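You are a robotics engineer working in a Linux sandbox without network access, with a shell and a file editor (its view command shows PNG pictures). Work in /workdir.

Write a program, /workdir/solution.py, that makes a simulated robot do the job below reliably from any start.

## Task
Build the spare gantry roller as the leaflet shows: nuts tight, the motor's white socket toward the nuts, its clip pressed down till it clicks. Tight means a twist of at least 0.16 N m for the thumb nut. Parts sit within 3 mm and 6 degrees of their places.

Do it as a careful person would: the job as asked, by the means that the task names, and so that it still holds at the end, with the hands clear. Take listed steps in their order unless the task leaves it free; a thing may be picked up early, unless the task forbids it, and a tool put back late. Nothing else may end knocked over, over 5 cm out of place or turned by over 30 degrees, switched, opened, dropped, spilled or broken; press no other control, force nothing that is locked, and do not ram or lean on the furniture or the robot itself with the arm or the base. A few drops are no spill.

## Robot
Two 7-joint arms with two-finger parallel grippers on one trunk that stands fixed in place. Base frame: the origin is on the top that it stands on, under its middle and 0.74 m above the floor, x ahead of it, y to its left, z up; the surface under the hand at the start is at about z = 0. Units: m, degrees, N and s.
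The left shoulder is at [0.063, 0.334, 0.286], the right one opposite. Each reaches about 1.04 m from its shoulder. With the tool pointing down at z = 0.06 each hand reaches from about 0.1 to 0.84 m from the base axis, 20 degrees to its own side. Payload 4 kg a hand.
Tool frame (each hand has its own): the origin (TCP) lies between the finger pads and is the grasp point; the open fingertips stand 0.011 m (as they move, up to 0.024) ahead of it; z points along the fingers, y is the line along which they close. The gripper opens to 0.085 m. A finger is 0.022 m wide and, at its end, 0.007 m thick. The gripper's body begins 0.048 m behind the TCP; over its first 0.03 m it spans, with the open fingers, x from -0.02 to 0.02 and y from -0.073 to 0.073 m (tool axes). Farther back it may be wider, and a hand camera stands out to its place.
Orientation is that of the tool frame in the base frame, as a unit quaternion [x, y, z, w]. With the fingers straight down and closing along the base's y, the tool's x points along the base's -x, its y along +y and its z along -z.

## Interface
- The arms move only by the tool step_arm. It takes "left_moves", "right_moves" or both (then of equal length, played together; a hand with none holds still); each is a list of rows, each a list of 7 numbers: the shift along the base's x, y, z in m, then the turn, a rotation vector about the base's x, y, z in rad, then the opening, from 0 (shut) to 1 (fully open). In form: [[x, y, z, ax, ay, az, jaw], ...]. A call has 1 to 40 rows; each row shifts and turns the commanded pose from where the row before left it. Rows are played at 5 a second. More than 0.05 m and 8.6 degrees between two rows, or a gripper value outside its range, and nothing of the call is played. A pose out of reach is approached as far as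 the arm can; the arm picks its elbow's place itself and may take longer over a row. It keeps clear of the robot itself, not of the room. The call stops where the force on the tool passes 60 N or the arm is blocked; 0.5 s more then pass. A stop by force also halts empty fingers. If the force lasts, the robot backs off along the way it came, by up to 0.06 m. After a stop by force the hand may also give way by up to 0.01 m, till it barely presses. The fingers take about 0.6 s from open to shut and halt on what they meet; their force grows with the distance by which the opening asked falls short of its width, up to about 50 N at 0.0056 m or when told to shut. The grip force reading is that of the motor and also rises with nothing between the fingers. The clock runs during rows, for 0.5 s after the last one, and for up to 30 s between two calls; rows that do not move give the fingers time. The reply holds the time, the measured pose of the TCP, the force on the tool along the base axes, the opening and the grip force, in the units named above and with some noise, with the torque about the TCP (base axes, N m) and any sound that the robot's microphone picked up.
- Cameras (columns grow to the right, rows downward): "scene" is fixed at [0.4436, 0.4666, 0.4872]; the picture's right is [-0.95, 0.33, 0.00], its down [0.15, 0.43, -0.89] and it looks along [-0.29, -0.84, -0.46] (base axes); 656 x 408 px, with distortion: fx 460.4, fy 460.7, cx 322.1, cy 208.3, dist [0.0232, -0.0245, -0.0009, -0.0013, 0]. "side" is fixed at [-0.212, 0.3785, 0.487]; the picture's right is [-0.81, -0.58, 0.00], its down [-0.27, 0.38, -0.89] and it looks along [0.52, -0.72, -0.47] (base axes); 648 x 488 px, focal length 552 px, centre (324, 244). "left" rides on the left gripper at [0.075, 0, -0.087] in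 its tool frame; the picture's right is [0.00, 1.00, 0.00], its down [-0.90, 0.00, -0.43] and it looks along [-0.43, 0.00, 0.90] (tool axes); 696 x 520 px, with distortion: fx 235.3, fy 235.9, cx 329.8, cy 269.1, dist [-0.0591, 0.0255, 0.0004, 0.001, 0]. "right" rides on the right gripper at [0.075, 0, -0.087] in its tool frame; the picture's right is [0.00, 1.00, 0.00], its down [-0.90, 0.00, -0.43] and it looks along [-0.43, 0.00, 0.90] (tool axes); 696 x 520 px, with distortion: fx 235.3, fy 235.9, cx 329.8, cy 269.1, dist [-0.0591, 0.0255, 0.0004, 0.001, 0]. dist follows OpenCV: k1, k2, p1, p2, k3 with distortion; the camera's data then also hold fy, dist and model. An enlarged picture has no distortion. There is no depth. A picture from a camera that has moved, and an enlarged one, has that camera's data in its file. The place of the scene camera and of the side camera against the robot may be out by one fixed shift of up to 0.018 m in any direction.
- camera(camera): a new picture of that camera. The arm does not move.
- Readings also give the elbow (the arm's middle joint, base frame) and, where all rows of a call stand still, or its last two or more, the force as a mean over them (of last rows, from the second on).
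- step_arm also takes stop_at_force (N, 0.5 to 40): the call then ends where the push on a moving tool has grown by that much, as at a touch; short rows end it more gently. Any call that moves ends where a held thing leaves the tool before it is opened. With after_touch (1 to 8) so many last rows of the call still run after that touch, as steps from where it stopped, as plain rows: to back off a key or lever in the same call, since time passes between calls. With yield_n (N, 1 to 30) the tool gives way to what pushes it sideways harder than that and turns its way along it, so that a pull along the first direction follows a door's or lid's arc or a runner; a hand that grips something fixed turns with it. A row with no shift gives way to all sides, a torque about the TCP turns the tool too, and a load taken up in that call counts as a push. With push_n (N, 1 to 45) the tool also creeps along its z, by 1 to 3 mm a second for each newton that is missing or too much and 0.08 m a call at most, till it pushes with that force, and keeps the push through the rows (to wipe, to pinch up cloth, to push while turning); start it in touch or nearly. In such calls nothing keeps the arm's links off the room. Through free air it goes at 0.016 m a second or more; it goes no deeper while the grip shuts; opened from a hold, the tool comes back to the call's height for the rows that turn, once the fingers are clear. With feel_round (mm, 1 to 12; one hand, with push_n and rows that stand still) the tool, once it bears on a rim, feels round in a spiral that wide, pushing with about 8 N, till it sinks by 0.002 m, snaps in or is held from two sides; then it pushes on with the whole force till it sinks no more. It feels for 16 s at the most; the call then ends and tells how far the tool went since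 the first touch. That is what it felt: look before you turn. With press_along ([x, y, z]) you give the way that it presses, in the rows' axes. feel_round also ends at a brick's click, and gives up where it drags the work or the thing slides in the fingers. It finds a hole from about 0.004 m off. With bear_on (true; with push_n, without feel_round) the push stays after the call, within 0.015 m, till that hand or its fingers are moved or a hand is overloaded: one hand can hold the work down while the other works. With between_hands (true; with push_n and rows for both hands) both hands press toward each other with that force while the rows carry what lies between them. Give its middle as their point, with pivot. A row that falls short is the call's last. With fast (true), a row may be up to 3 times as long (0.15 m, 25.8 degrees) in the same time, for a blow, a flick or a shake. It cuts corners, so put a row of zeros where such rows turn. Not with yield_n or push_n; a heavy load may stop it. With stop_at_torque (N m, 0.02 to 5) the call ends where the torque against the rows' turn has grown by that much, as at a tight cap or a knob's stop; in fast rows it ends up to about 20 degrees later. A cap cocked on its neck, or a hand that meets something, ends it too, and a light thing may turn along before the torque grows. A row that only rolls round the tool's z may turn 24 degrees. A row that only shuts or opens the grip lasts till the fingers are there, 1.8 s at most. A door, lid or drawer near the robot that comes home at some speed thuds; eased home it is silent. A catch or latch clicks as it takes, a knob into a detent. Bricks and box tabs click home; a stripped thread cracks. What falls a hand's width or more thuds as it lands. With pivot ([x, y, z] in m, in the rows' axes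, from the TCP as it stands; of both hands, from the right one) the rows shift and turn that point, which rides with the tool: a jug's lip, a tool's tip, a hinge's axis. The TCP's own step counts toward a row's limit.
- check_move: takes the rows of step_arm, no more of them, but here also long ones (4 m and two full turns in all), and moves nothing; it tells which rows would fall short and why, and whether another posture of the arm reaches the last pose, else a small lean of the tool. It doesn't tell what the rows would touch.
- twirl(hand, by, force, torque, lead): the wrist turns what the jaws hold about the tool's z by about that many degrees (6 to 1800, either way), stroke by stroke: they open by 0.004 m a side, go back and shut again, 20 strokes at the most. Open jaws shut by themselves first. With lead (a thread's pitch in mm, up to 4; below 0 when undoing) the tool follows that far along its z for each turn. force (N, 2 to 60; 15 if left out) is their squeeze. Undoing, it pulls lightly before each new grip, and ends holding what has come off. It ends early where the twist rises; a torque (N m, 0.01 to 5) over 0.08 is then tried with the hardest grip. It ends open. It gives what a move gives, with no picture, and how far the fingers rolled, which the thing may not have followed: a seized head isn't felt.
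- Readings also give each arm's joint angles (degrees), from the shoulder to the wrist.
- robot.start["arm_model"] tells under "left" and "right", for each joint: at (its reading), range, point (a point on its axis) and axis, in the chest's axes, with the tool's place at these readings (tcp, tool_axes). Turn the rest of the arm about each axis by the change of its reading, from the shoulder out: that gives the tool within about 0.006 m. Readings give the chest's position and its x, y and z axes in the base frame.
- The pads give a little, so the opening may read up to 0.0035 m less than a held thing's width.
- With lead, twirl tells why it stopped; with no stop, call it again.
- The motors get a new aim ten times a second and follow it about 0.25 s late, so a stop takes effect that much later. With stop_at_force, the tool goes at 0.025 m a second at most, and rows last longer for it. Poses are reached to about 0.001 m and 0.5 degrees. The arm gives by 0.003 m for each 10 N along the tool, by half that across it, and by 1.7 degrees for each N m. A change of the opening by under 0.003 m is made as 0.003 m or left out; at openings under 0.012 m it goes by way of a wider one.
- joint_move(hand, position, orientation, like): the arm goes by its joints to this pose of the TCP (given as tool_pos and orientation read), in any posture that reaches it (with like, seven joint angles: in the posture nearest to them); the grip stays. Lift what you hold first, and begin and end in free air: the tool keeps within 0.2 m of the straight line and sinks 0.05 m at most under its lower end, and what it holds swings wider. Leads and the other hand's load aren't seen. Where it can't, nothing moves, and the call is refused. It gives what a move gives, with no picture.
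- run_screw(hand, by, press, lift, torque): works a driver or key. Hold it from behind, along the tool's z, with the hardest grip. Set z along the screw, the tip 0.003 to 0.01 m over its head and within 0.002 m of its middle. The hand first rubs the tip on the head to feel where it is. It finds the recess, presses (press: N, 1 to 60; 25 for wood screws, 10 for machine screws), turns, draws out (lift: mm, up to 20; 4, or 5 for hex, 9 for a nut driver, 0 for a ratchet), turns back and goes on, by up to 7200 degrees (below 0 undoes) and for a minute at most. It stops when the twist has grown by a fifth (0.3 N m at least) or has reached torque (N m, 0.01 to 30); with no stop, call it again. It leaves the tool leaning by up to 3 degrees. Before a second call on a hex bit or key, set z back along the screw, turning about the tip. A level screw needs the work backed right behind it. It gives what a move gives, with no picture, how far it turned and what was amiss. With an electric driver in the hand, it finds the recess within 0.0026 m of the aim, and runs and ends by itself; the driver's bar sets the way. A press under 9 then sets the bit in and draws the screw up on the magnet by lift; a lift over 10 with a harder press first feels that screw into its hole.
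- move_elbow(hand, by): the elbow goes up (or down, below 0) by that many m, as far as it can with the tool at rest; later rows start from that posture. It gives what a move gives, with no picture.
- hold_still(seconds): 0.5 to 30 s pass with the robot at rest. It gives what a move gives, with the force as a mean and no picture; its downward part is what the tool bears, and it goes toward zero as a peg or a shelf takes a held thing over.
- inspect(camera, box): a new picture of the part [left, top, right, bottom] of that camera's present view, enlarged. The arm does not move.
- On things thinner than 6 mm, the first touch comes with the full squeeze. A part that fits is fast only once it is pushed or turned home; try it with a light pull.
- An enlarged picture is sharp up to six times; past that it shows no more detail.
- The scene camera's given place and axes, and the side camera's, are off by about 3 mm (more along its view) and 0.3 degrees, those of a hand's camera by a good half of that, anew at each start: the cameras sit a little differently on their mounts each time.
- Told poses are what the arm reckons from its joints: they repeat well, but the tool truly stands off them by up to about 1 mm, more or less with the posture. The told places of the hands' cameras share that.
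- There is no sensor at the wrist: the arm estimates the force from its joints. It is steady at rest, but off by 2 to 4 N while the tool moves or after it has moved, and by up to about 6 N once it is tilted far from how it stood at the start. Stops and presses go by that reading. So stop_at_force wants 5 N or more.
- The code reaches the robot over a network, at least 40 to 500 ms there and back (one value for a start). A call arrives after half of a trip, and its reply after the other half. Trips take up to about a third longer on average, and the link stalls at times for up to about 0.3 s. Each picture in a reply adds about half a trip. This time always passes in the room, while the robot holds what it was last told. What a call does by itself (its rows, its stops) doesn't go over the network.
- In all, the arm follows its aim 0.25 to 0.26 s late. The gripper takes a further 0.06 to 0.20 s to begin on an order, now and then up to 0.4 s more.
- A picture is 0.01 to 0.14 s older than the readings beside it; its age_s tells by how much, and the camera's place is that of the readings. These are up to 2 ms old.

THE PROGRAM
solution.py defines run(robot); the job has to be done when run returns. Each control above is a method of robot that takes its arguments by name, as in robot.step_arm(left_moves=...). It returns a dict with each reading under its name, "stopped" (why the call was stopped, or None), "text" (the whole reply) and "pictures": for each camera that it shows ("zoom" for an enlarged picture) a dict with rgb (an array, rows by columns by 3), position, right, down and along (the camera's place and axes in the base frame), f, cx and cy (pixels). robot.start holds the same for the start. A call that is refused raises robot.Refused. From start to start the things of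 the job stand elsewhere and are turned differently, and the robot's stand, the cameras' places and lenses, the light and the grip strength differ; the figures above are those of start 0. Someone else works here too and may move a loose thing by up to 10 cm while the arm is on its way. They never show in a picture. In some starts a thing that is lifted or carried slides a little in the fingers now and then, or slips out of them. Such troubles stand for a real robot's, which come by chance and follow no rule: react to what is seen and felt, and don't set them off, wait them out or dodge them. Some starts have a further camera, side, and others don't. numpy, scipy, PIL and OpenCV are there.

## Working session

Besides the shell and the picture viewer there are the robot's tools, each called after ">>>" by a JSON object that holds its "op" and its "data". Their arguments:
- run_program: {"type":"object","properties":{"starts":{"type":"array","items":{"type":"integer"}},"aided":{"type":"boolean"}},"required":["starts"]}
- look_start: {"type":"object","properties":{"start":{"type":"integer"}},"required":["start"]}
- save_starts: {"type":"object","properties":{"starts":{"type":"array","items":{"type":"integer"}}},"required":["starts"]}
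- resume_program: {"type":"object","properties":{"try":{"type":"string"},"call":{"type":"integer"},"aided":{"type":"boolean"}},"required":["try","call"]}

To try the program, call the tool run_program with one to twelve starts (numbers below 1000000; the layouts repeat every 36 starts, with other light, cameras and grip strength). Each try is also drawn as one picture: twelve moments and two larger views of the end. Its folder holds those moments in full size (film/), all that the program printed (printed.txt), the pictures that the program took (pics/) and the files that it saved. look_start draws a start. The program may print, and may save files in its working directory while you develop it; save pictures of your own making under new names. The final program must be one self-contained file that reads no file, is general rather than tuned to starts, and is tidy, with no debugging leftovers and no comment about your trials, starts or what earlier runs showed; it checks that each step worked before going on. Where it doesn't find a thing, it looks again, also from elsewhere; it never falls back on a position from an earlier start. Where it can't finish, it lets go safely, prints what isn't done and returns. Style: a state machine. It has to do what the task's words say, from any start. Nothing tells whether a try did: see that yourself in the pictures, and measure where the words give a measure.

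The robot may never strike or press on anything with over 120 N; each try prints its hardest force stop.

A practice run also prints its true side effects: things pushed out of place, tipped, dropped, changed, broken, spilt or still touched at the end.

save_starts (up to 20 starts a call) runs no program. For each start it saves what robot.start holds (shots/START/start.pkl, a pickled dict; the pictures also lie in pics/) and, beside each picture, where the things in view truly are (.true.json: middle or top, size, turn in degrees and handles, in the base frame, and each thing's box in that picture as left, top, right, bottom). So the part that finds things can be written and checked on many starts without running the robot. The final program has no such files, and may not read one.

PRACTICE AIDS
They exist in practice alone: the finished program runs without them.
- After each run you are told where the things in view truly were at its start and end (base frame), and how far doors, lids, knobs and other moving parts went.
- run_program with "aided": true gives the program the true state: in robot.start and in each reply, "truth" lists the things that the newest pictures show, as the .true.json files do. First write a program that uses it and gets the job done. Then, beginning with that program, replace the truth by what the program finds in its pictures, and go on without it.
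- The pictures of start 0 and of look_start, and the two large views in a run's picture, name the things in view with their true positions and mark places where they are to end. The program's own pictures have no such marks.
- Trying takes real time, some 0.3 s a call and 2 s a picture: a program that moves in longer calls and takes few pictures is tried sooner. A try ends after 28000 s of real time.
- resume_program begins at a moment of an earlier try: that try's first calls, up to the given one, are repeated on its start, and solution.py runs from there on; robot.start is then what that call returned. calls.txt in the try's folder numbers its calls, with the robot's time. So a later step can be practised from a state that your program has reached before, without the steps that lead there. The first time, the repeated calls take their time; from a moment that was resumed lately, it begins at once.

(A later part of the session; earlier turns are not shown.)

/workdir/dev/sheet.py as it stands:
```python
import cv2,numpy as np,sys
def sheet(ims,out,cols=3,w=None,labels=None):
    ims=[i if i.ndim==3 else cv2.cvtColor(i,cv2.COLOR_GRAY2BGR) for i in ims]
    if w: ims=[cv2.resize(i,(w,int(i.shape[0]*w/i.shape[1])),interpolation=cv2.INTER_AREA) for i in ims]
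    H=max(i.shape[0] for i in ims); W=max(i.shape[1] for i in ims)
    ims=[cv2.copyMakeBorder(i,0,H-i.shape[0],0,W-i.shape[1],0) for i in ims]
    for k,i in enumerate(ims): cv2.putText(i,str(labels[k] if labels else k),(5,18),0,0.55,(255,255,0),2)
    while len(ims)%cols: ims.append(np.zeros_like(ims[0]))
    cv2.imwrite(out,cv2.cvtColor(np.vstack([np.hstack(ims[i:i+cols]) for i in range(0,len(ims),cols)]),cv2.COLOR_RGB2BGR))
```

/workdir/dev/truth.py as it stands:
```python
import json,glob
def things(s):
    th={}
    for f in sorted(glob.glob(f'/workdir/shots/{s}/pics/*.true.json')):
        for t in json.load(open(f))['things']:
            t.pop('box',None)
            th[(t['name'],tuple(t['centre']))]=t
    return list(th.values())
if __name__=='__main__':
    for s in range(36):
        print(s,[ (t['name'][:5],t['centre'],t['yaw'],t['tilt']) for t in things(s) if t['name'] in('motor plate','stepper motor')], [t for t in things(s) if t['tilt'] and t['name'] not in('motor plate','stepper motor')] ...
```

```bash
cd /workdir && cat src/b_shapes.py && cat dev/hooks.py && cat dev/x2.py && cat dev/lib.py
```

```text
# ---------------------------------------------------------------- drawings of the parts

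GREY, BLUE, ORANGE, DARK, WOOD, TABLE = range(6)
UP, DOWN, OUT, IN = (0, 1), (0, -1), (1, 0), (-1, 0)


class Shape:
    """A thing as a camera sees it: edges, coloured patches and convex solids.

    An edge sample lies between two faces. It counts in full where just one of
    them is turned to the camera, and by its crease weight where both are.
    """

    def __init__(self, name, pitch):
        self.name, self.pitch = name, pitch
        self.rims = np.zeros((0, 13))
        self.patches = np.zeros((0, 7))
        self.barrels, self.solids = [], []

    def _add(self, points, tangents, face, other_face, crease):
        columns = [np.broadcast_to(c, points.shape) for c in (points * MM, tangents, face, other_face)]
        self.rims = np.vstack([self.rims, np.c_[np.hstack(columns), np.full(len(points), crease)]])

    def line(self, start, end, face, other_face=None, crease=1.0):
        start, end = np.array(start, float), np.array(end, float)
        count = max(2, int(norm(end - start) / self.pitch))
        points = start + np.outer((np.arange(count) + 0.5) / count, end - start)
        self._add(points, unit(end - start), face, face if other_face is None else other_face, crease)

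    def loop(self, outline, z, face, other_face=None, crease=1.0):
        """A closed edge at height z; the faces' normals are (outward, upward) pairs."""
        sides = np.roll(outline, -1, 0) - outline
        walked = np.r_[0, np.cumsum(norm(sides))]
        count = max(10, int(walked[-1] / self.pitch))
        at = (np.arange(count) + 0.5) * walked[-1] / count
        side = np.searchsorted(walked, at) - 1
        along = unit(sides)[side]
        points = outline[side] + along * (at - walked[side])[:, None]
        faces = [raised(along[:, ::-1] * (out, -out), up) for out, up in (face, other_face or face)]
        self._add(raised(points, z), raised(along, 0), *faces, crease)

    def block(self, outline, z0, z1, top=0.5, bottom=0.5, uprights=None):
        """A prism; top, bottom and uprights are crease weights, None for no such edges."""
        self.solids.append(prism(outline[::max(1, len(outline) // 16)], z0, z1))
        for z, face, crease in ((z1, UP, top), (z0, DOWN, bottom)):
            if crease is not None:
                self.loop(outline, z, face, OUT, crease)
        if uprights is not None:
            outward = raised(unit(np.roll(outline, -1, 0) - outline)[:, ::-1] * (1, -1), 0)
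            for corner, before, after in zip(outline, np.roll(outward, 1, 0), outward):
                self.line((*corner, z0), (*corner, z1), before, after, uprights)

    def barrel(self, radius, z0, z1, x=0.0, y=0.0):
        """A cylinder's two flanks, which wander with the viewpoint."""
        heights = np.linspace(z0, z1, max(3, int((z1 - z0) / self.pitch))) * MM
        self.barrels.append((np.array([x, y]) * MM, radius * MM, heights))

    def paint(self, colour, points, face):
        points = np.asarray(points, float) * MM
        self.patches = np.vstack([self.patches, np.c_[points, np.broadcast_to(face, points.shape),
                                                     np.full(len(points), colour)]])

    def placed(self, pose):
        return [solid.moved(pose) for solid in self.solids]

    def edges(self, pose, eye, blockers=()):
        """Points, tangents and weights of the edges that the eye sees, in the shape's frame."""
        own_eye = carry(inverse(pose), eye)
        sights = unit(own_eye - self.rims[:, :3])
        facing = sum(((self.rims[:, k:k + 3] * sights).sum(1) > 0.05).astype(int) for k in (6, 9))
        rows = [np.c_[self.rims[:, :6], np.choose(facing, [0.0, 1.0, self.rims[:, 12]])]]
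        for middle, radius, heights in self.barrels:
            offset = own_eye[:2] - middle
            if norm(offset) > 0.15 * norm(own_eye):
                bearing, spread = np.arctan2(offset[1], offset[0]), np.arccos(radius / norm(offset))
                for angle in (bearing - spread, bearing + spread):
                    x, y = middle + radius * np.array([np.cos(angle), np.sin(angle)])
                    rows.append([(x, y, z, 0, 0, 1, 1) for z in heights])
        rows = np.vstack(rows)
        rows = rows[rows[:, 6] > 0]
        rows = rows[self._in_sight(rows[:, :3], pose, eye, blockers)]
        return rows[:, :3], rows[:, 3:6], rows[:, 6]

    def colours(self, pose, eye, blockers=()):
        sights = unit(carry(inverse(pose), eye) - self.patches[:, :3])
        rows = self.patches[(self.patches[:, 3:6] * sights).sum(1) > 0.3]
        rows = rows[self._in_sight(rows[:, :3], pose, eye, blockers)]
        return rows[:, :3], rows[:, 6].astype(int)

    def _in_sight(self, points, pose, eye, blockers):
        free = ~hidden(points, carry(inverse(pose), eye), self.solids, 0.9 * MM)
        return free & ~hidden(carry(pose, points), eye, blockers, -0.3 * MM)


BOLTS = ((0, 42), (0, -42), (-51.5, 0))
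PINS = ((26.27, 14), (26.27, -14))
BOLT_TIP, PIN_TIP = 65.6, 49.8
SEAT_X, PLATE_TOP, CLIP_TOP = 47.25, 58.1, 52.3


def draw_board(shape):
    """Origin on the bench between the two side bolts, x toward the motor's end."""
    shape.block(rounded(rectangle(-81.7, 86.3, -85, 85), [12.2] * 4), 0, 12, top=0.7, bottom=0.2)
    shape.paint(WOOD, [(x, y, 12) for x in (-65, -35, 0, 35, 70) for y in (-73, 73)], (0, 0, 1))
    shape.paint(WOOD, [(x, y, 12) for x in (-65, 72) for y in (-47, 47)], (0, 0, 1))
    return shape


def draw_base(shape):
    """The black plate with the bolts and pins, which lies on the board with a little play."""
    corners = [(73.87, -28.14), (73.87, 28.14), (-2.64, 62.34), (-79.08, 0), (-2.64, -62.34)]
    shape.block(rounded(corners, [6.8, 6.8, 18.06, 17.5, 18.06]), 11.6, 14.9, top=0)
    for x, y in BOLTS:
        shape.solids.append(prism(circle(4, x, y, 8), 15, BOLT_TIP))
        shape.loop(circle(3, x, y), BOLT_TIP, UP)
        shape.barrel(4, 48, 63, x, y)
    for x, y in PINS:
        shape.solids += [prism(circle(5, x, y, 8), 15, 30), prism(circle(2.4, x, y, 8), 30, PIN_TIP)]
        shape.barrel(2.4, 42, 48, x, y)
    shape.paint(DARK, [(x, y, 15) for x in (-25, 0, 45, 62) for y in (-20, 0, 20)], (0, 0, 1))
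    return shape


def draw_leaflet():
    """Origin in the middle of the lower edge; only the foot's edges and colours are drawn."""
    leaflet = Shape("leaflet", 5)
    slope = np.array([0.5, 0, 0.866])
    ends = np.array([(0, 210, 1), (0, -210, 1)])
    leaflet.line(*ends, (0, 0, 1))
    for end in ends:
        leaflet.line(end, end + 50 * slope, (0, 0, 1))
    leaflet.solids.append(Solid(np.vstack([ends, ends + 318 * slope, ends + (190, 0, 0)]) * MM))
    leaflet.paint(GREY, [(7, y, 12) for y in np.linspace(-200, 200, 15)], (0, 0, 1))
    leaflet.paint(TABLE, [(-10, y, 0) for y in np.linspace(-200, 200, 11)], (0, 0, 1))
    leaflet.paint(TABLE, [(x, y, 0) for x in (0, 5) for y in (-222, 222)], (0, 0, 1))
    return leaflet


def draw_both_ends(shape, half_height, rims, patches):
    """Rims as (radius, depth, face, other face, crease) and patches as (colour, radius)."""
    for side in (1, -1):
        for radius, depth, face, other, crease in rims:
            shape.loop(circle(radius), side * (half_height - depth),
                       (face[0], side * face[1]), (other[0], side * other[1]), crease)
        for colour, radius in patches:
            shape.paint(colour, raised(circle(radius, count=10), side * half_height), (0, 0, side))


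BEVEL, COUNTERSINK = (0.7, 0.7), (-0.7, 0.7)


def draw_spacer():
    spacer = Shape("spacer", 1.2)
    spacer.solids.append(prism(circle(8, count=12), -5, 5))
    draw_both_ends(spacer, 5, [(8.01, 0.73, BEVEL, OUT, 0.4), (7.3, 0, UP, BEVEL, 0.3),
                               (4.83, 0, UP, COUNTERSINK, 0.4), (4.1, 0.73, COUNTERSINK, IN, 0.8)], [(GREY, 6.2)])
    spacer.barrel(8, -3.5, 3.5)
    for face in raised(circle(1, count=8), 0):
        spacer.paint(GREY, [8 * face], face)
    return spacer


def draw_idler():
    idler = Shape("idler", 1.2)
    idler.solids += [prism(circle(radius, count=12), z0, z1) for radius, z0, z1 in ((9, 4, 6), (6.5, -6, 6), (9, -6, -4))]
    draw_both_ends(idler, 6, [(9.02, 0, UP, OUT, 0.7), (9.02, 1.2, DOWN, OUT, 0.4), (4.68, 0, UP, UP, 0.6),
                              (4.07, 0, UP, UP, 0.6), (2.5, 0, UP, IN, 1.5)], [(GREY, 7), (GREY, 3.4)])
    return idler


def draw_wheel():
    wheel = Shape("wheel", 2)
    wheel.solids += [prism(circle(radius, count=16), z0, z1)
                     for radius, z0, z1 in ((17, 4.5, 7), (13, -7, 7), (17, -7, -4.5))]
    draw_both_ends(wheel, 7, [(17, 0.81, BEVEL, OUT, 0.3), (16.35, 0, UP, BEVEL, 0.2), (10.5, 0, UP, UP, 1),
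                              (9.25, 0.64, UP, UP, 1), (5.97, 0.47, UP, UP, 0.7)], [(ORANGE, 13), (ORANGE, 15), (DARK, 7.5)])
    for face in raised(circle(1, count=8), 0):
        wheel.paint(ORANGE, [14 * face], face)
    return wheel


def draw_nut():
    """The knob with its ten lobes is at +z, the narrow boss at -z."""
    nut = Shape("nut", 1.2)
    nut.solids += [prism(circle(14, count=16), -1.5, 8), prism(circle(9, count=12), -9, -1.5)]
    lobes = circle(13.82 - 0.68 * np.cos(np.arange(120) * np.pi / 6), count=120)
    nut.loop(lobes, 7.5, UP, OUT, 0.1)
    nut.loop(lobes, -1.5, DOWN, OUT, 0.1)
    nut.loop(circle(9), -9, DOWN, OUT, 0.2)
    draw_both_ends(nut, 9, [(6.93, 0, UP, UP, 1), (4.43, 0, UP, COUNTERSINK, 0.7), (3.72, 0.8, COUNTERSINK, IN, 0.3)],
                   [(ORANGE, 5.7)])
    nut.paint(BLUE, raised(circle(10, count=12), 9), (0, 0, 1))
    nut.paint(BLUE, raised(circle(11.5, count=12), -2), (0, 0, -1))
    for face in raised(circle(1, count=8), 0):
        nut.paint(BLUE, [13.8 * face + (0, 0, 3)], face)
    return nut


def draw_plate():
    """Origin on the top face, between the side holes; axes as on the jig."""
    plate = Shape("plate", 3)
    corners = [(73.45, -27.8), (73.45, 27.8), (-2.7, 61.76), (-78.4, 0), (-2.7, -61.76)]
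    plate.block(rounded(corners, [6.7, 6.7, 17.05, 16.8, 17.05]), -8.2, 0, top=0.4, bottom=0.4)
    for x, y in BOLTS:
        plate.loop(circle(4.48, x, y), 0, UP, UP, 1.5)
    plate.loop(circle(11.6, SEAT_X, 0), 0, UP, UP, 0.7)
    plate.loop(rounded(rectangle(SEAT_X - 24.6, SEAT_X + 24.6, -28.55, 28.55), [3] * 4), 9, UP, OUT, 0.6)
    for side in (1, -1):
        near, far = sorted(SEAT_X + side * np.array([21.45, 24.6]))
        plate.solids.append(box(near, far, -28.5, 28.5, -2, 9))
        plate.solids.append(box(SEAT_X - 24.6, SEAT_X + 24.6, *sorted((side * 25.2, side * 28.5)), -2, 9))
        plate.line((SEAT_X + side * 21.45, -20, 9), (SEAT_X + side * 21.45, 20, 9), (0, 0, 1), crease=0.6)
        plate.line((SEAT_X - 9, side * 25.2, 9), (SEAT_X + 9, side * 25.2, 9), (0, 0, 1), crease=0.6)
    plate.solids.append(box(-27, 14.5, -4, 4, -2, 14))
    plate.paint(GREY, [(x, side * y, 0) for side in (1, -1) for x, y in
                       ((-62, 2), (-42, 14), (-25, 28), (-20, 14), (0, 16), (-10, 44), (0, 30), (13, 44), (30, 38))], (0, 0, 1))
    return plate


def draw_motor():
    """Origin in the middle of the front face, z toward the back, the socket on the -x side."""
    motor = Shape("motor", 2.5)
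    motor.block(octagon(21, 3.9), 0, 8.3, top=None, bottom=0.1, uprights=0)
    motor.block(octagon(20.85, 6.2), 8.3, 39, top=None, bottom=None, uprights=0)
    motor.block(octagon(21, 3.9), 39, 47.3, top=0.1, bottom=None, uprights=0)
    motor.solids += [prism(circle(7.9, count=10), -28, 0), box(-26.5, -20, -8, 8, 36.2, 44.8)]
    motor.barrel(7.9, -24, -11)
    for x, y in itertools.product((15.5, -15.5), repeat=2):
        motor.loop(circle(2.9, x, y), 47.8, UP)
    motor.loop(rectangle(5.5, 18.1, -11.6, 11.6), 47.9, UP)
    for y in (-8, 8):
        motor.line((-26.5, y, 37), (-26.5, y, 44), (-1, 0, 0), (0, np.sign(y), 0), 0.4)
        motor.line((-26, y, 44.8), (-21.5, y, 44.8), (0, 0, 1), (0, np.sign(y), 0), 0.4)
    for z, face in ((36.2, -1), (44.8, 1)):
        motor.line((-26.5, -7, z), (-26.5, 7, z), (-1, 0, 0), (0, 0, face), 0.4)
    motor.paint(GREY, [(-24, y, 44.8) for y in (-5, 0, 5)] + [(16, y, 48) for y in (-9, 0, 9)], (0, 0, 1))
    motor.paint(DARK, [(x, y, 48) for x in (-15, -7, 0) for y in (-9, 9)], (0, 0, 1))
    motor.paint(GREY, [(-26.5, y, z) for y in (-7, 0, 7) for z in (36.9, 44.1)], (-1, 0, 0))
    for face, across in zip(raised(circle(1, count=4), 0), raised(np.roll(circle(1, count=4), 1, 0), 0)):
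        motor.paint(DARK, [21 * face + k * across + (0, 0, z) for k in (-12, 12) for z in (5, 24, 43)], face)
        motor.paint(GREY, [7 * face + (0, 0, -14)], face)
    for y in (-8, 8):
        motor.paint(GREY, [(-24, y, z) for z in (38, 40.5, 43)], (0, np.sign(y), 0))
    return motor


def draw_clip():
    """Origin between the tips of the legs, z toward the bridge, y from leg to leg."""
    clip = Shape("clip", 2)
    outer, inner, top, under, half = 24.65, 21.72, CLIP_TOP, 48.7, 9.82
    clip.solids += [box(-half, half, inner, outer, 0, top), box(-half, half, -outer, -inner, 0, top),
                    box(-half, half, -outer, outer, under, top)]
    for x, side in itertools.product((1, -1), repeat=2):
        flank = (x, 0, 0)
        clip.line((x * half, side * outer, 3), (x * half, side * outer, top - 3), flank, (0, side, 0), 0.4)
        clip.line((x * half, side * inner, 3), (x * half, side * inner, under - 3), flank, (0, -side, 0), 0.4)
        clip.line((x * half, side, top), (x * half, side * (outer - 3), top), flank, (0, 0, 1), 0.4)
        clip.line((x * half, 0, under), (x * half, side * 19, under), flank, (0, 0, -1), 0.4)
        clip.paint(BLUE, [(x * half, side * 23.2, z) for z in (6, 18, 30, 42)] + [(x * half, side * 10, 50.2)], flank)
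        clip.paint(BLUE, [(x * 5, side * outer, z) for z in (10, 40)], (0, side, 0))
        clip.paint(BLUE, [(x * 5, side * inner, z) for z in (10, 30)], (0, -side, 0))
        clip.paint(BLUE, [(x * 5, side * y, top) for y in (6, 18)], (0, 0, 1))
        bevel = (0, side * 0.7, 0.7)
        clip.line((x, side * outer, top - 2.2), (x * 9, side * outer, top - 2.2), (0, side, 0), bevel, 0.3)
        clip.line((x, side * (outer - 2.2), top), (x * 9, side * (outer - 2.2), top), (0, 0, 1), bevel, 0.6)
        clip.line((x, side * 23.2, 0), (x * 9, side * 23.2, 0), (0, side, 0.1), (0, -side, 0.1))
    return clip


BOARD, BASE = draw_board(Shape("board", 4)), draw_base(Shape("base", 3))
JIG, LEAFLET = draw_base(draw_board(Shape("jig", 4))), draw_leaflet()
SPACER, IDLER, WHEEL, NUT = draw_spacer(), draw_idler(), draw_wheel(), draw_nut()
PLATE, MOTOR, CLIP = draw_plate(), draw_motor(), draw_clip()


# DEV HOOKS
import pickle as _pk, time as _tm, traceback as _tb
np.set_printoptions(precision=4, suppress=True, linewidth=200)
_LOG = []
def say(*a):
    if not _LOG: _LOG.append(open('log.txt', 'w'))
    print(*a, file=_LOG[0], flush=True)
def xyy(T): return (T[:3,3]*1000).round(1).tolist()+[round(float(np.degrees(np.arctan2(T[1,0],T[0,0]))),1),round(float(np.degrees(np.arccos(np.clip(T[2,2],-1,1)))),1)]
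_N = [0, None]
_call = Link.call
def call(self, control, **k):
    cpu = _tm.process_time() - (_N[1] or _tm.process_time())
    try: r = _call(self, control, **k)
    except Trouble as e:
        say('REFUSED', e, k.get('position'), np.round(k.get('like', 0))); _N[1] = _tm.process_time(); raise
    _N[0] += 1; R = self.readings
    h = k.get('hand') or k.get('camera') or ('left' if 'left_moves' in k else 'right' if 'right_moves' in k else None)
    line = '#%d t%.1f cpu%.1f %s %s' % (_N[0], R['time_s'], cpu, control, h or '')
    if control not in ('camera', 'inspect', 'hold_still'):
        rows = k.get(h + '_moves')
        line += ' ' + str({a: b for a, b in k.items() if a not in ('hand', 'position', 'orientation', 'like', h + '_moves')} or '')
        if rows: line += ' %drows d%s jaw%.1f' % (len(rows), (np.array(rows)[:, :3].sum(0) * 1000).round(1), rows[-1][6] * 85.3)
        line += ' -> %s F%s gap%.1f gf%.0f q%s' % ((np.array(R[h + '_tool_pos']) * 1000).round(1), R[h + '_force'], R[h + '_finger_gap'] * 1000, R[h + '_grasp_force'], np.round(R[h + '_joint angles']).astype(int))
        if 'like' in k: line += ' off%.0f' % abs(np.array(k['like']) - R[h + '_joint angles']).max()
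    extra = [l for l in r['text'].split('\n') if l.strip() and not l.startswith(('time_s', 'left_', 'right_', 'chest', 'stopped')) and (control == 'twirl' or 'joints allow' not in l)]
    if control not in ('camera', 'inspect'): line += ' | ' + ' / '.join(extra) if extra else ''
    if control == 'step_arm' and r.get('stopped'): line += ' T%s' % R[h + '_wrist_torque']
    if r.get('stopped'): line += ' STOP:' + (str(r['stopped'])[:19] + ' touch' if 'as much as was asked' in r['stopped'] and control == 'step_arm' else str(r['stopped']))
    say(line); _N[1] = _tm.process_time()
    return r
Link.call = call
_V = {}
_pic = Hand.picture
def picture(self, window=None, blockers=()):
    v = _pic(self, window, blockers); v.number = _N[0]
    _V[v.number] = dict(hand=self.name, mount=self.mount, bench=v.bench, tool=self.pose, gap=self.gap, blockers=[b.corners for b in blockers],
                        joints=self.joints, zoom=window is not None, parts=[(p.shape.name, p.pose, p.seated) for p in _JOB[0].room.parts], jig=_JOB[0].room.jig)
    return v
Hand.picture = picture
_FITS = []
_fit = fit
def fit(views, shape, guess, slack, reaches, blockers=()):
    f = _fit(views, shape, guess, slack, reaches, blockers)
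    _FITS.append(([getattr(v, 'number', 0) for v in views], shape.name, guess, f.pose, f.support, f.colour, f.seen))
    return f
_JOB = []
_init = Job.__init__
def init(self, robot):
    _JOB.append(self); _init(self, robot)
Job.__init__ = init
_CHECKPOINTS = ('choose', 'aim', 'tighten', 'press', 'seek', 'relocate')
def _named():
    d = {('shape', x.name): x for x in (JIG, BOARD, BASE, LEAFLET, *STOCK)}
    d.update({('grip', sh.name, i): g for sh in GRIPS for i, g in enumerate(GRIPS[sh])})
    d.update({('class', k): v for k, v in globals().items() if isinstance(v, type) and v.__module__ == Job.__module__})
    return d
def _save(job, state):
    import io, zlib
    ids = {id(v): k for k, v in _named().items()}; ids[id(job.link.robot)] = ('robot',)
    ids.update({id(v): ('none',) for v in job.lookout.overviews})
    ids.update({id(h.first_view.rgb): ('none',) for h in job.hands}); ids.update({id(h.first_view._tones): ('dict',) for h in job.hands})
    if 'pictures' in job.link.readings: ids[id(job.link.readings['pictures'])] = ('dict',)
    class P(_pk.Pickler):
        def persistent_id(self, o): return ids.get(id(o))
        def reducer_override(self, o):
            if type(o).__name__ == 'method': return (str, (o.__name__,))
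            return NotImplemented
    b = io.BytesIO()
    try: P(b).dump((job, state, _N[0]))
    except Exception as e: say('no checkpoint', e); return
    open('cp_%d_%s.z' % (_N[0], state), 'wb').write(zlib.compress(b.getvalue()))
def _load(blob, robot):
    import io, zlib
    named = _named()
    class U(_pk.Unpickler):
        def persistent_load(self, k): return {'robot': robot, 'none': None, 'dict': {}}[k[0]] if len(k) == 1 else named[k]
    job, state, n = U(io.BytesIO(zlib.decompress(blob))).load()
    job.lookout.overviews = []; _JOB.append(job); _N[0] = n
    job.link.readings.update(robot.start)
    return job, state
_U = [1e3, 1e3, 1e3, 57.3, 57.3, 57.3]
def _d(a, b): return (step_between(a, b) * _U).round(1)
def _f(f): return 'sup%.2f col%.2f seen%.2f' % (f.support, f.colour, f.seen)
def _wrap(cls, name):
    f = getattr(cls, name)
    def g(self, *a, **k):
        if cls is Job:
            say('==', name)
            if name in _CHECKPOINTS: _save(self, name)
        before = a[1].pose if name == 'locate' else None
        try: r = f(self, *a, **k)
        except Trouble as e:
            if cls is Job: say('TROUBLE in', name, ':', e)
            raise
        if name == 'calibrate': say('mount', _d(np.eye(4), a[0].mount), 'jig', xyy(self.room.jig))
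        if name in ('choose', 'recover') and self.plan and r in (self.approach, self.bring):
            p = self.plan; say('plan', p.part.shape.name, xyy(p.part.pose), p.hand.name, 'pitch', p.grip.pitch, 'cost %.1f pick %.1f place %.1f' % (p.cost, p.pick.cost, p.place.cost), p.pick.joints.round(), p.place.joints.round(), '' if p.to_seat else 'ASIDE %s' % xyy(p.place.tool @ inverse(p.grip.pose)))
        if name == 'locate': say('locate', a[1].shape.name, xyy(r.pose), _d(before, r.pose), _f(r))
        if name == 'in_fingers': say('held', a[1].name, _d(a[2], r.pose), _f(r))
 
        if name == 'jig_from': say('seat', _d(self.room.jig, r), 'sup%.2f seen%.2f' % (_FITS[-1][4], _FITS[-1][6]))
        if name == 'shows_seated':
            b = _FITS[-1]; say('on_seat', a[1].shape.name, r, _d(a[2], b[3]), np.round(b[4:], 2))
        if name == 'insert': say('inserted', _d(self.goal @ inverse(self.in_hand), self.hand.pose), 'entry %.1f' % (self.entry() * 1e3))
        if name in ('survey', 'seek'):
            say('parts', '; '.join('%s %d,%d,%d/%d %.2f' % (p.shape.name, *xyy(p.pose)[:3], xyy(p.pose)[4], p.score) for p in self.room.parts if not p.seated))
        return r
    g.__name__ = name
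    setattr(cls, name, g)
for _n in 'orient survey seek choose approach pick bring aim insert tighten release press verify recover finish give_up'.split():
    if hasattr(Job, _n): _wrap(Job, _n)
for _n in 'calibrate locate in_fingers jig_from shows_seated'.split(): _wrap(Lookout, _n)
_run = run
def run(robot):
    try: _run(robot)
    except Exception:
        say(_tb.format_exc()); print('CRASH', _tb.format_exc()[-150:])
    finally:
        j = _JOB[0]
        _pk.dump(dict(views=_V, fits=_FITS, jig=j.room.jig, furniture=[s.corners for s in j.room.furniture], walls=[s.corners for s in j.room.walls],
                      clutter=None if j.room.clutter is None else j.room.clutter.data, parts=[(p.shape.name, p.pose, p.score, p.seated) for p in j.room.parts]), open('dump.pkl', 'wb'))
def _go(job, state):
    t0 = _tm.time()
    def note(s): 
        h = job.hand; say('NOTE', s, 'real %.0f' % (_tm.time() - t0), 'T', h.reading('wrist_torque'), 'F', h.reading('force'), 'q7 %.0f' % h.joints[6])
    GRIPS[NUT][0] = grip(28, (0, 0, 1.5))
    job.choose(); job.approach(); job.pick()
    hand, place = job.hand, job.plan.place
    back, on = job.planner.roll_range(hand, place.joints); say('range', back, on)
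    place.joints = hand.arm.rolled(place.joints, [back])[0]; place.tool = place.tool @ turn('z', back); place.hover = place.hover @ turn('z', back)
    job.bring(); job.aim(); job.insert(); note('touch')
    floor = job.goal[2, 3] + 0.005 + fingertip(0.028)
    say('floor', floor, 'order', xyy(hand.order), 'pose', xyy(hand.pose))
    for k in range(9):
        back, on = job.planner.roll_range(hand, hand.joints)
        r = hand.play(hand.roll(on) + hand.still(1), stop_at_torque=0.12); note('stroke %d' % on)
        hand.settle(); note('rest')
        stopped = r['stopped']
        hand.set_gap(0.034); note('open')
        job.lookout.close_look(hand, NUT, job.goal, 0.01)
        back, on = job.planner.roll_range(hand, hand.joints)
        z = max(floor, hand.pose[2, 3] - 0.002)
        if stopped and k > 1: break
        hand.play(hand.roll(back) + hand.rows(hand.order, shift(z=z - hand.order[2, 3]) @ hand.order, 0.005)); note('back')
        hand.set_gap(0.0255); note('shut')
    hand.play(hand.roll(back + on - 200 if on < 200 else 0))
    job.link.call('twirl', hand=hand.name, by=90, lead=1.25, torque=0.25, force=15); hand.order, hand.jaw = hand.pose, hand.gap / FULL_GAP; note('twirl')
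    job.lookout.close_look(hand, NUT, job.goal, 0.01)
    hand.set_gap(0); hand.settle(); note('gripped')
    for k in range(14):
        r = hand.play(hand.roll(4, 2) + hand.still(3)); note('turn +4')
        if 'crack' in r['text']: break
    hand.set_gap(0.034); hand.settle(); note('open')
    job.lookout.close_look(hand, NUT, job.goal, 0.01)
"""loads src/*.py into one namespace for offline work"""
import glob, pickle, sys, time
sys.path.insert(0,'/workdir/dev')
for _f in sorted(glob.glob('/workdir/src/[a-z]_*.py')):
    exec(compile(open(_f).read(),_f,'exec'))
from sheet import sheet
from truth import things
np.set_printoptions(precision=4, suppress=True, linewidth=200)
def start(s): return pickle.load(open(f'/workdir/shots/{s}/start.pkl','rb'))
def xyy(T): return (T[:3,3]*1000).round(1).tolist()+[round(float(np.degrees(np.arctan2(T[1,0],T[0,0]))),1),round(float(np.degrees(np.arccos(np.clip(T[2,2],-1,1)))),1)]
def over(view,items,scale=1,crop=None,gamma=0.75):
    im=cv2.resize((255*(view.rgb/255)**gamma).astype(np.uint8),None,fx=scale,fy=scale,interpolation=cv2.INTER_CUBIC)
    allp=[]
    for it in items:
        shape,pose=it[:2]; P,T,w=shape.edges(pose,view.eye,view.blockers+list(it[2] if len(it)>2 else []))
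        uv=view.project(carry(pose,P))*scale; allp.append(uv)
        for (u,v),k in zip(uv,w):
            if 0<=u<im.shape[1] and 0<=v<im.shape[0]: im[int(v),int(u)]=(0,255,0) if k>.9 else (255,0,255); im[int(v),max(int(u)-1,0)]=im[int(v),int(u)]
    if crop is not None:
        uv=np.vstack(allp); a=np.maximum(uv.min(0)-crop,0).astype(int); b=(uv.max(0)+crop).astype(int); im=im[a[1]:b[1],a[0]:b[0]].copy()
    return im
def wire(view,solids,im=None,col=(0,255,0),scale=1):
    if im is None: im=cv2.resize((255*(view.rgb/255)**0.75).astype(np.uint8),None,fx=scale,fy=scale)
    for s in solids:
        C=s.corners; on=abs(C@s.planes[:,:3].T+s.planes[:,3])<2e-5
        for i in range(len(C)):
            for j in range(i):
                if (on[i]&on[j]).sum()>=2:
                    P=C[i]+np.linspace(0,1,30)[:,None]*(C[j]-C[i]); P=P[(P-view.eye)@view.pose[:3,2]>0.02]
                    if len(P)>1: cv2.polylines(im,[np.clip(view.project(P)*scale,-5e3,5e3).astype(np.int32)],False,col,1)
    return im
```

```bash
cd /workdir && ls runs | tail -20 && cat dev/replay.py && ls runs/015_start3 | head -30 && ls runs/015_start3/pics | head
```

```text
003_start7
004_start7
005_start7
006_start15
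007_start15
008_start15
009_start15
010_start15
011_start3
011_start5
012_start3
013_start3
014_start3
015_start3
016_start3
from lib import *
import json, os
SH={s.name:s for s in (JIG,BOARD,BASE,LEAFLET,*STOCK)}
class Run:
    def __init__(s,name):
        s.dir=sorted(glob.glob(f'/workdir/runs/{name}*'))[0]; s.d=pickle.load(open(s.dir+'/dump.pkl','rb')); s.start=int(s.dir.split('start')[-1].split('_')[0])
        files=[f for f in sorted(glob.glob(s.dir+'/pics/*.png'),key=lambda f:int(os.path.basename(f).split('_')[0])) if not os.path.basename(f).startswith('000')]
        s.files=dict(zip(sorted(s.d['views']),files[-len(s.d['views']):]))
    def view(s,n):
        m=s.d['views'][n]; f=s.files[n]; p=json.load(open(f[:-4]+'.json')); p['rgb']=cv2.imread(f)[...,::-1].copy()
        v=View(p,m['mount'],m['bench'],[x.moved(m['tool']) for x in gripper(round(m['gap']/MM))[0]]+[Solid(c) for c in m['blockers']]); v.meta=m; v.number=n; return v
    def room(s,n=None):
        r=Room(); r.jig=s.d['jig']; r.furniture=[Solid(c) for c in s.d['furniture']]; r.walls=[Solid(c) for c in s.d['walls']]
        r.clutter=None if s.d['clutter'] is None else cKDTree(s.d['clutter'])
        r.parts=[Part(SH[a],b,c,d) for a,b,c,d in s.d['parts']] if n is None else [Part(SH[a],b,1,d) for a,b,d in s.d['views'][n]['parts']]
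        return r
    def last_fit(s,n): 
        f=[f for f in s.d['fits'] if n in f[0]]; return f[-1] if f else None
    def show(s,ns,out='view/a.png',cols=4,w=490):
        ims=[]
        for n in ns:
            f=s.last_fit(n); ims.append(over(s.view(n),[(SH[f[1]],f[3])] if f else []))
        sheet(ims,out,cols,w=w,labels=list(ns))
if __name__=='__main__':
    r=Run(sys.argv[1]); ns=[int(a) for a in sys.argv[2:]] or sorted(r.files); r.show(ns,cols=min(len(ns),3 if len(ns)<10 else 5),w=660 if len(ns)<10 else 396)
calls.txt
cp_101_choose.z
cp_107_aim.z
cp_113_choose.z
cp_119_aim.z
cp_125_choose.z
cp_132_aim.z
cp_138_choose.z
cp_144_aim.z
cp_150_choose.z
cp_155_choose.z
cp_162_aim.z
cp_175_choose.z
cp_182_aim.z
cp_189_choose.z
cp_198_aim.z
cp_201_tighten.z
cp_210_choose.z
cp_228_aim.z
cp_231_tighten.z
cp_240_choose.z
cp_246_aim.z
cp_250_choose.z
cp_256_aim.z
cp_259_tighten.z
cp_25_choose.z
cp_268_choose.z
cp_276_aim.z
cp_283_choose.z
cp_292_aim.z
000_left.json
000_left.png
000_right.json
000_right.png
000_scene.json
000_scene.png
000_side.json
000_side.png
004_zoom.json
004_zoom.png
```

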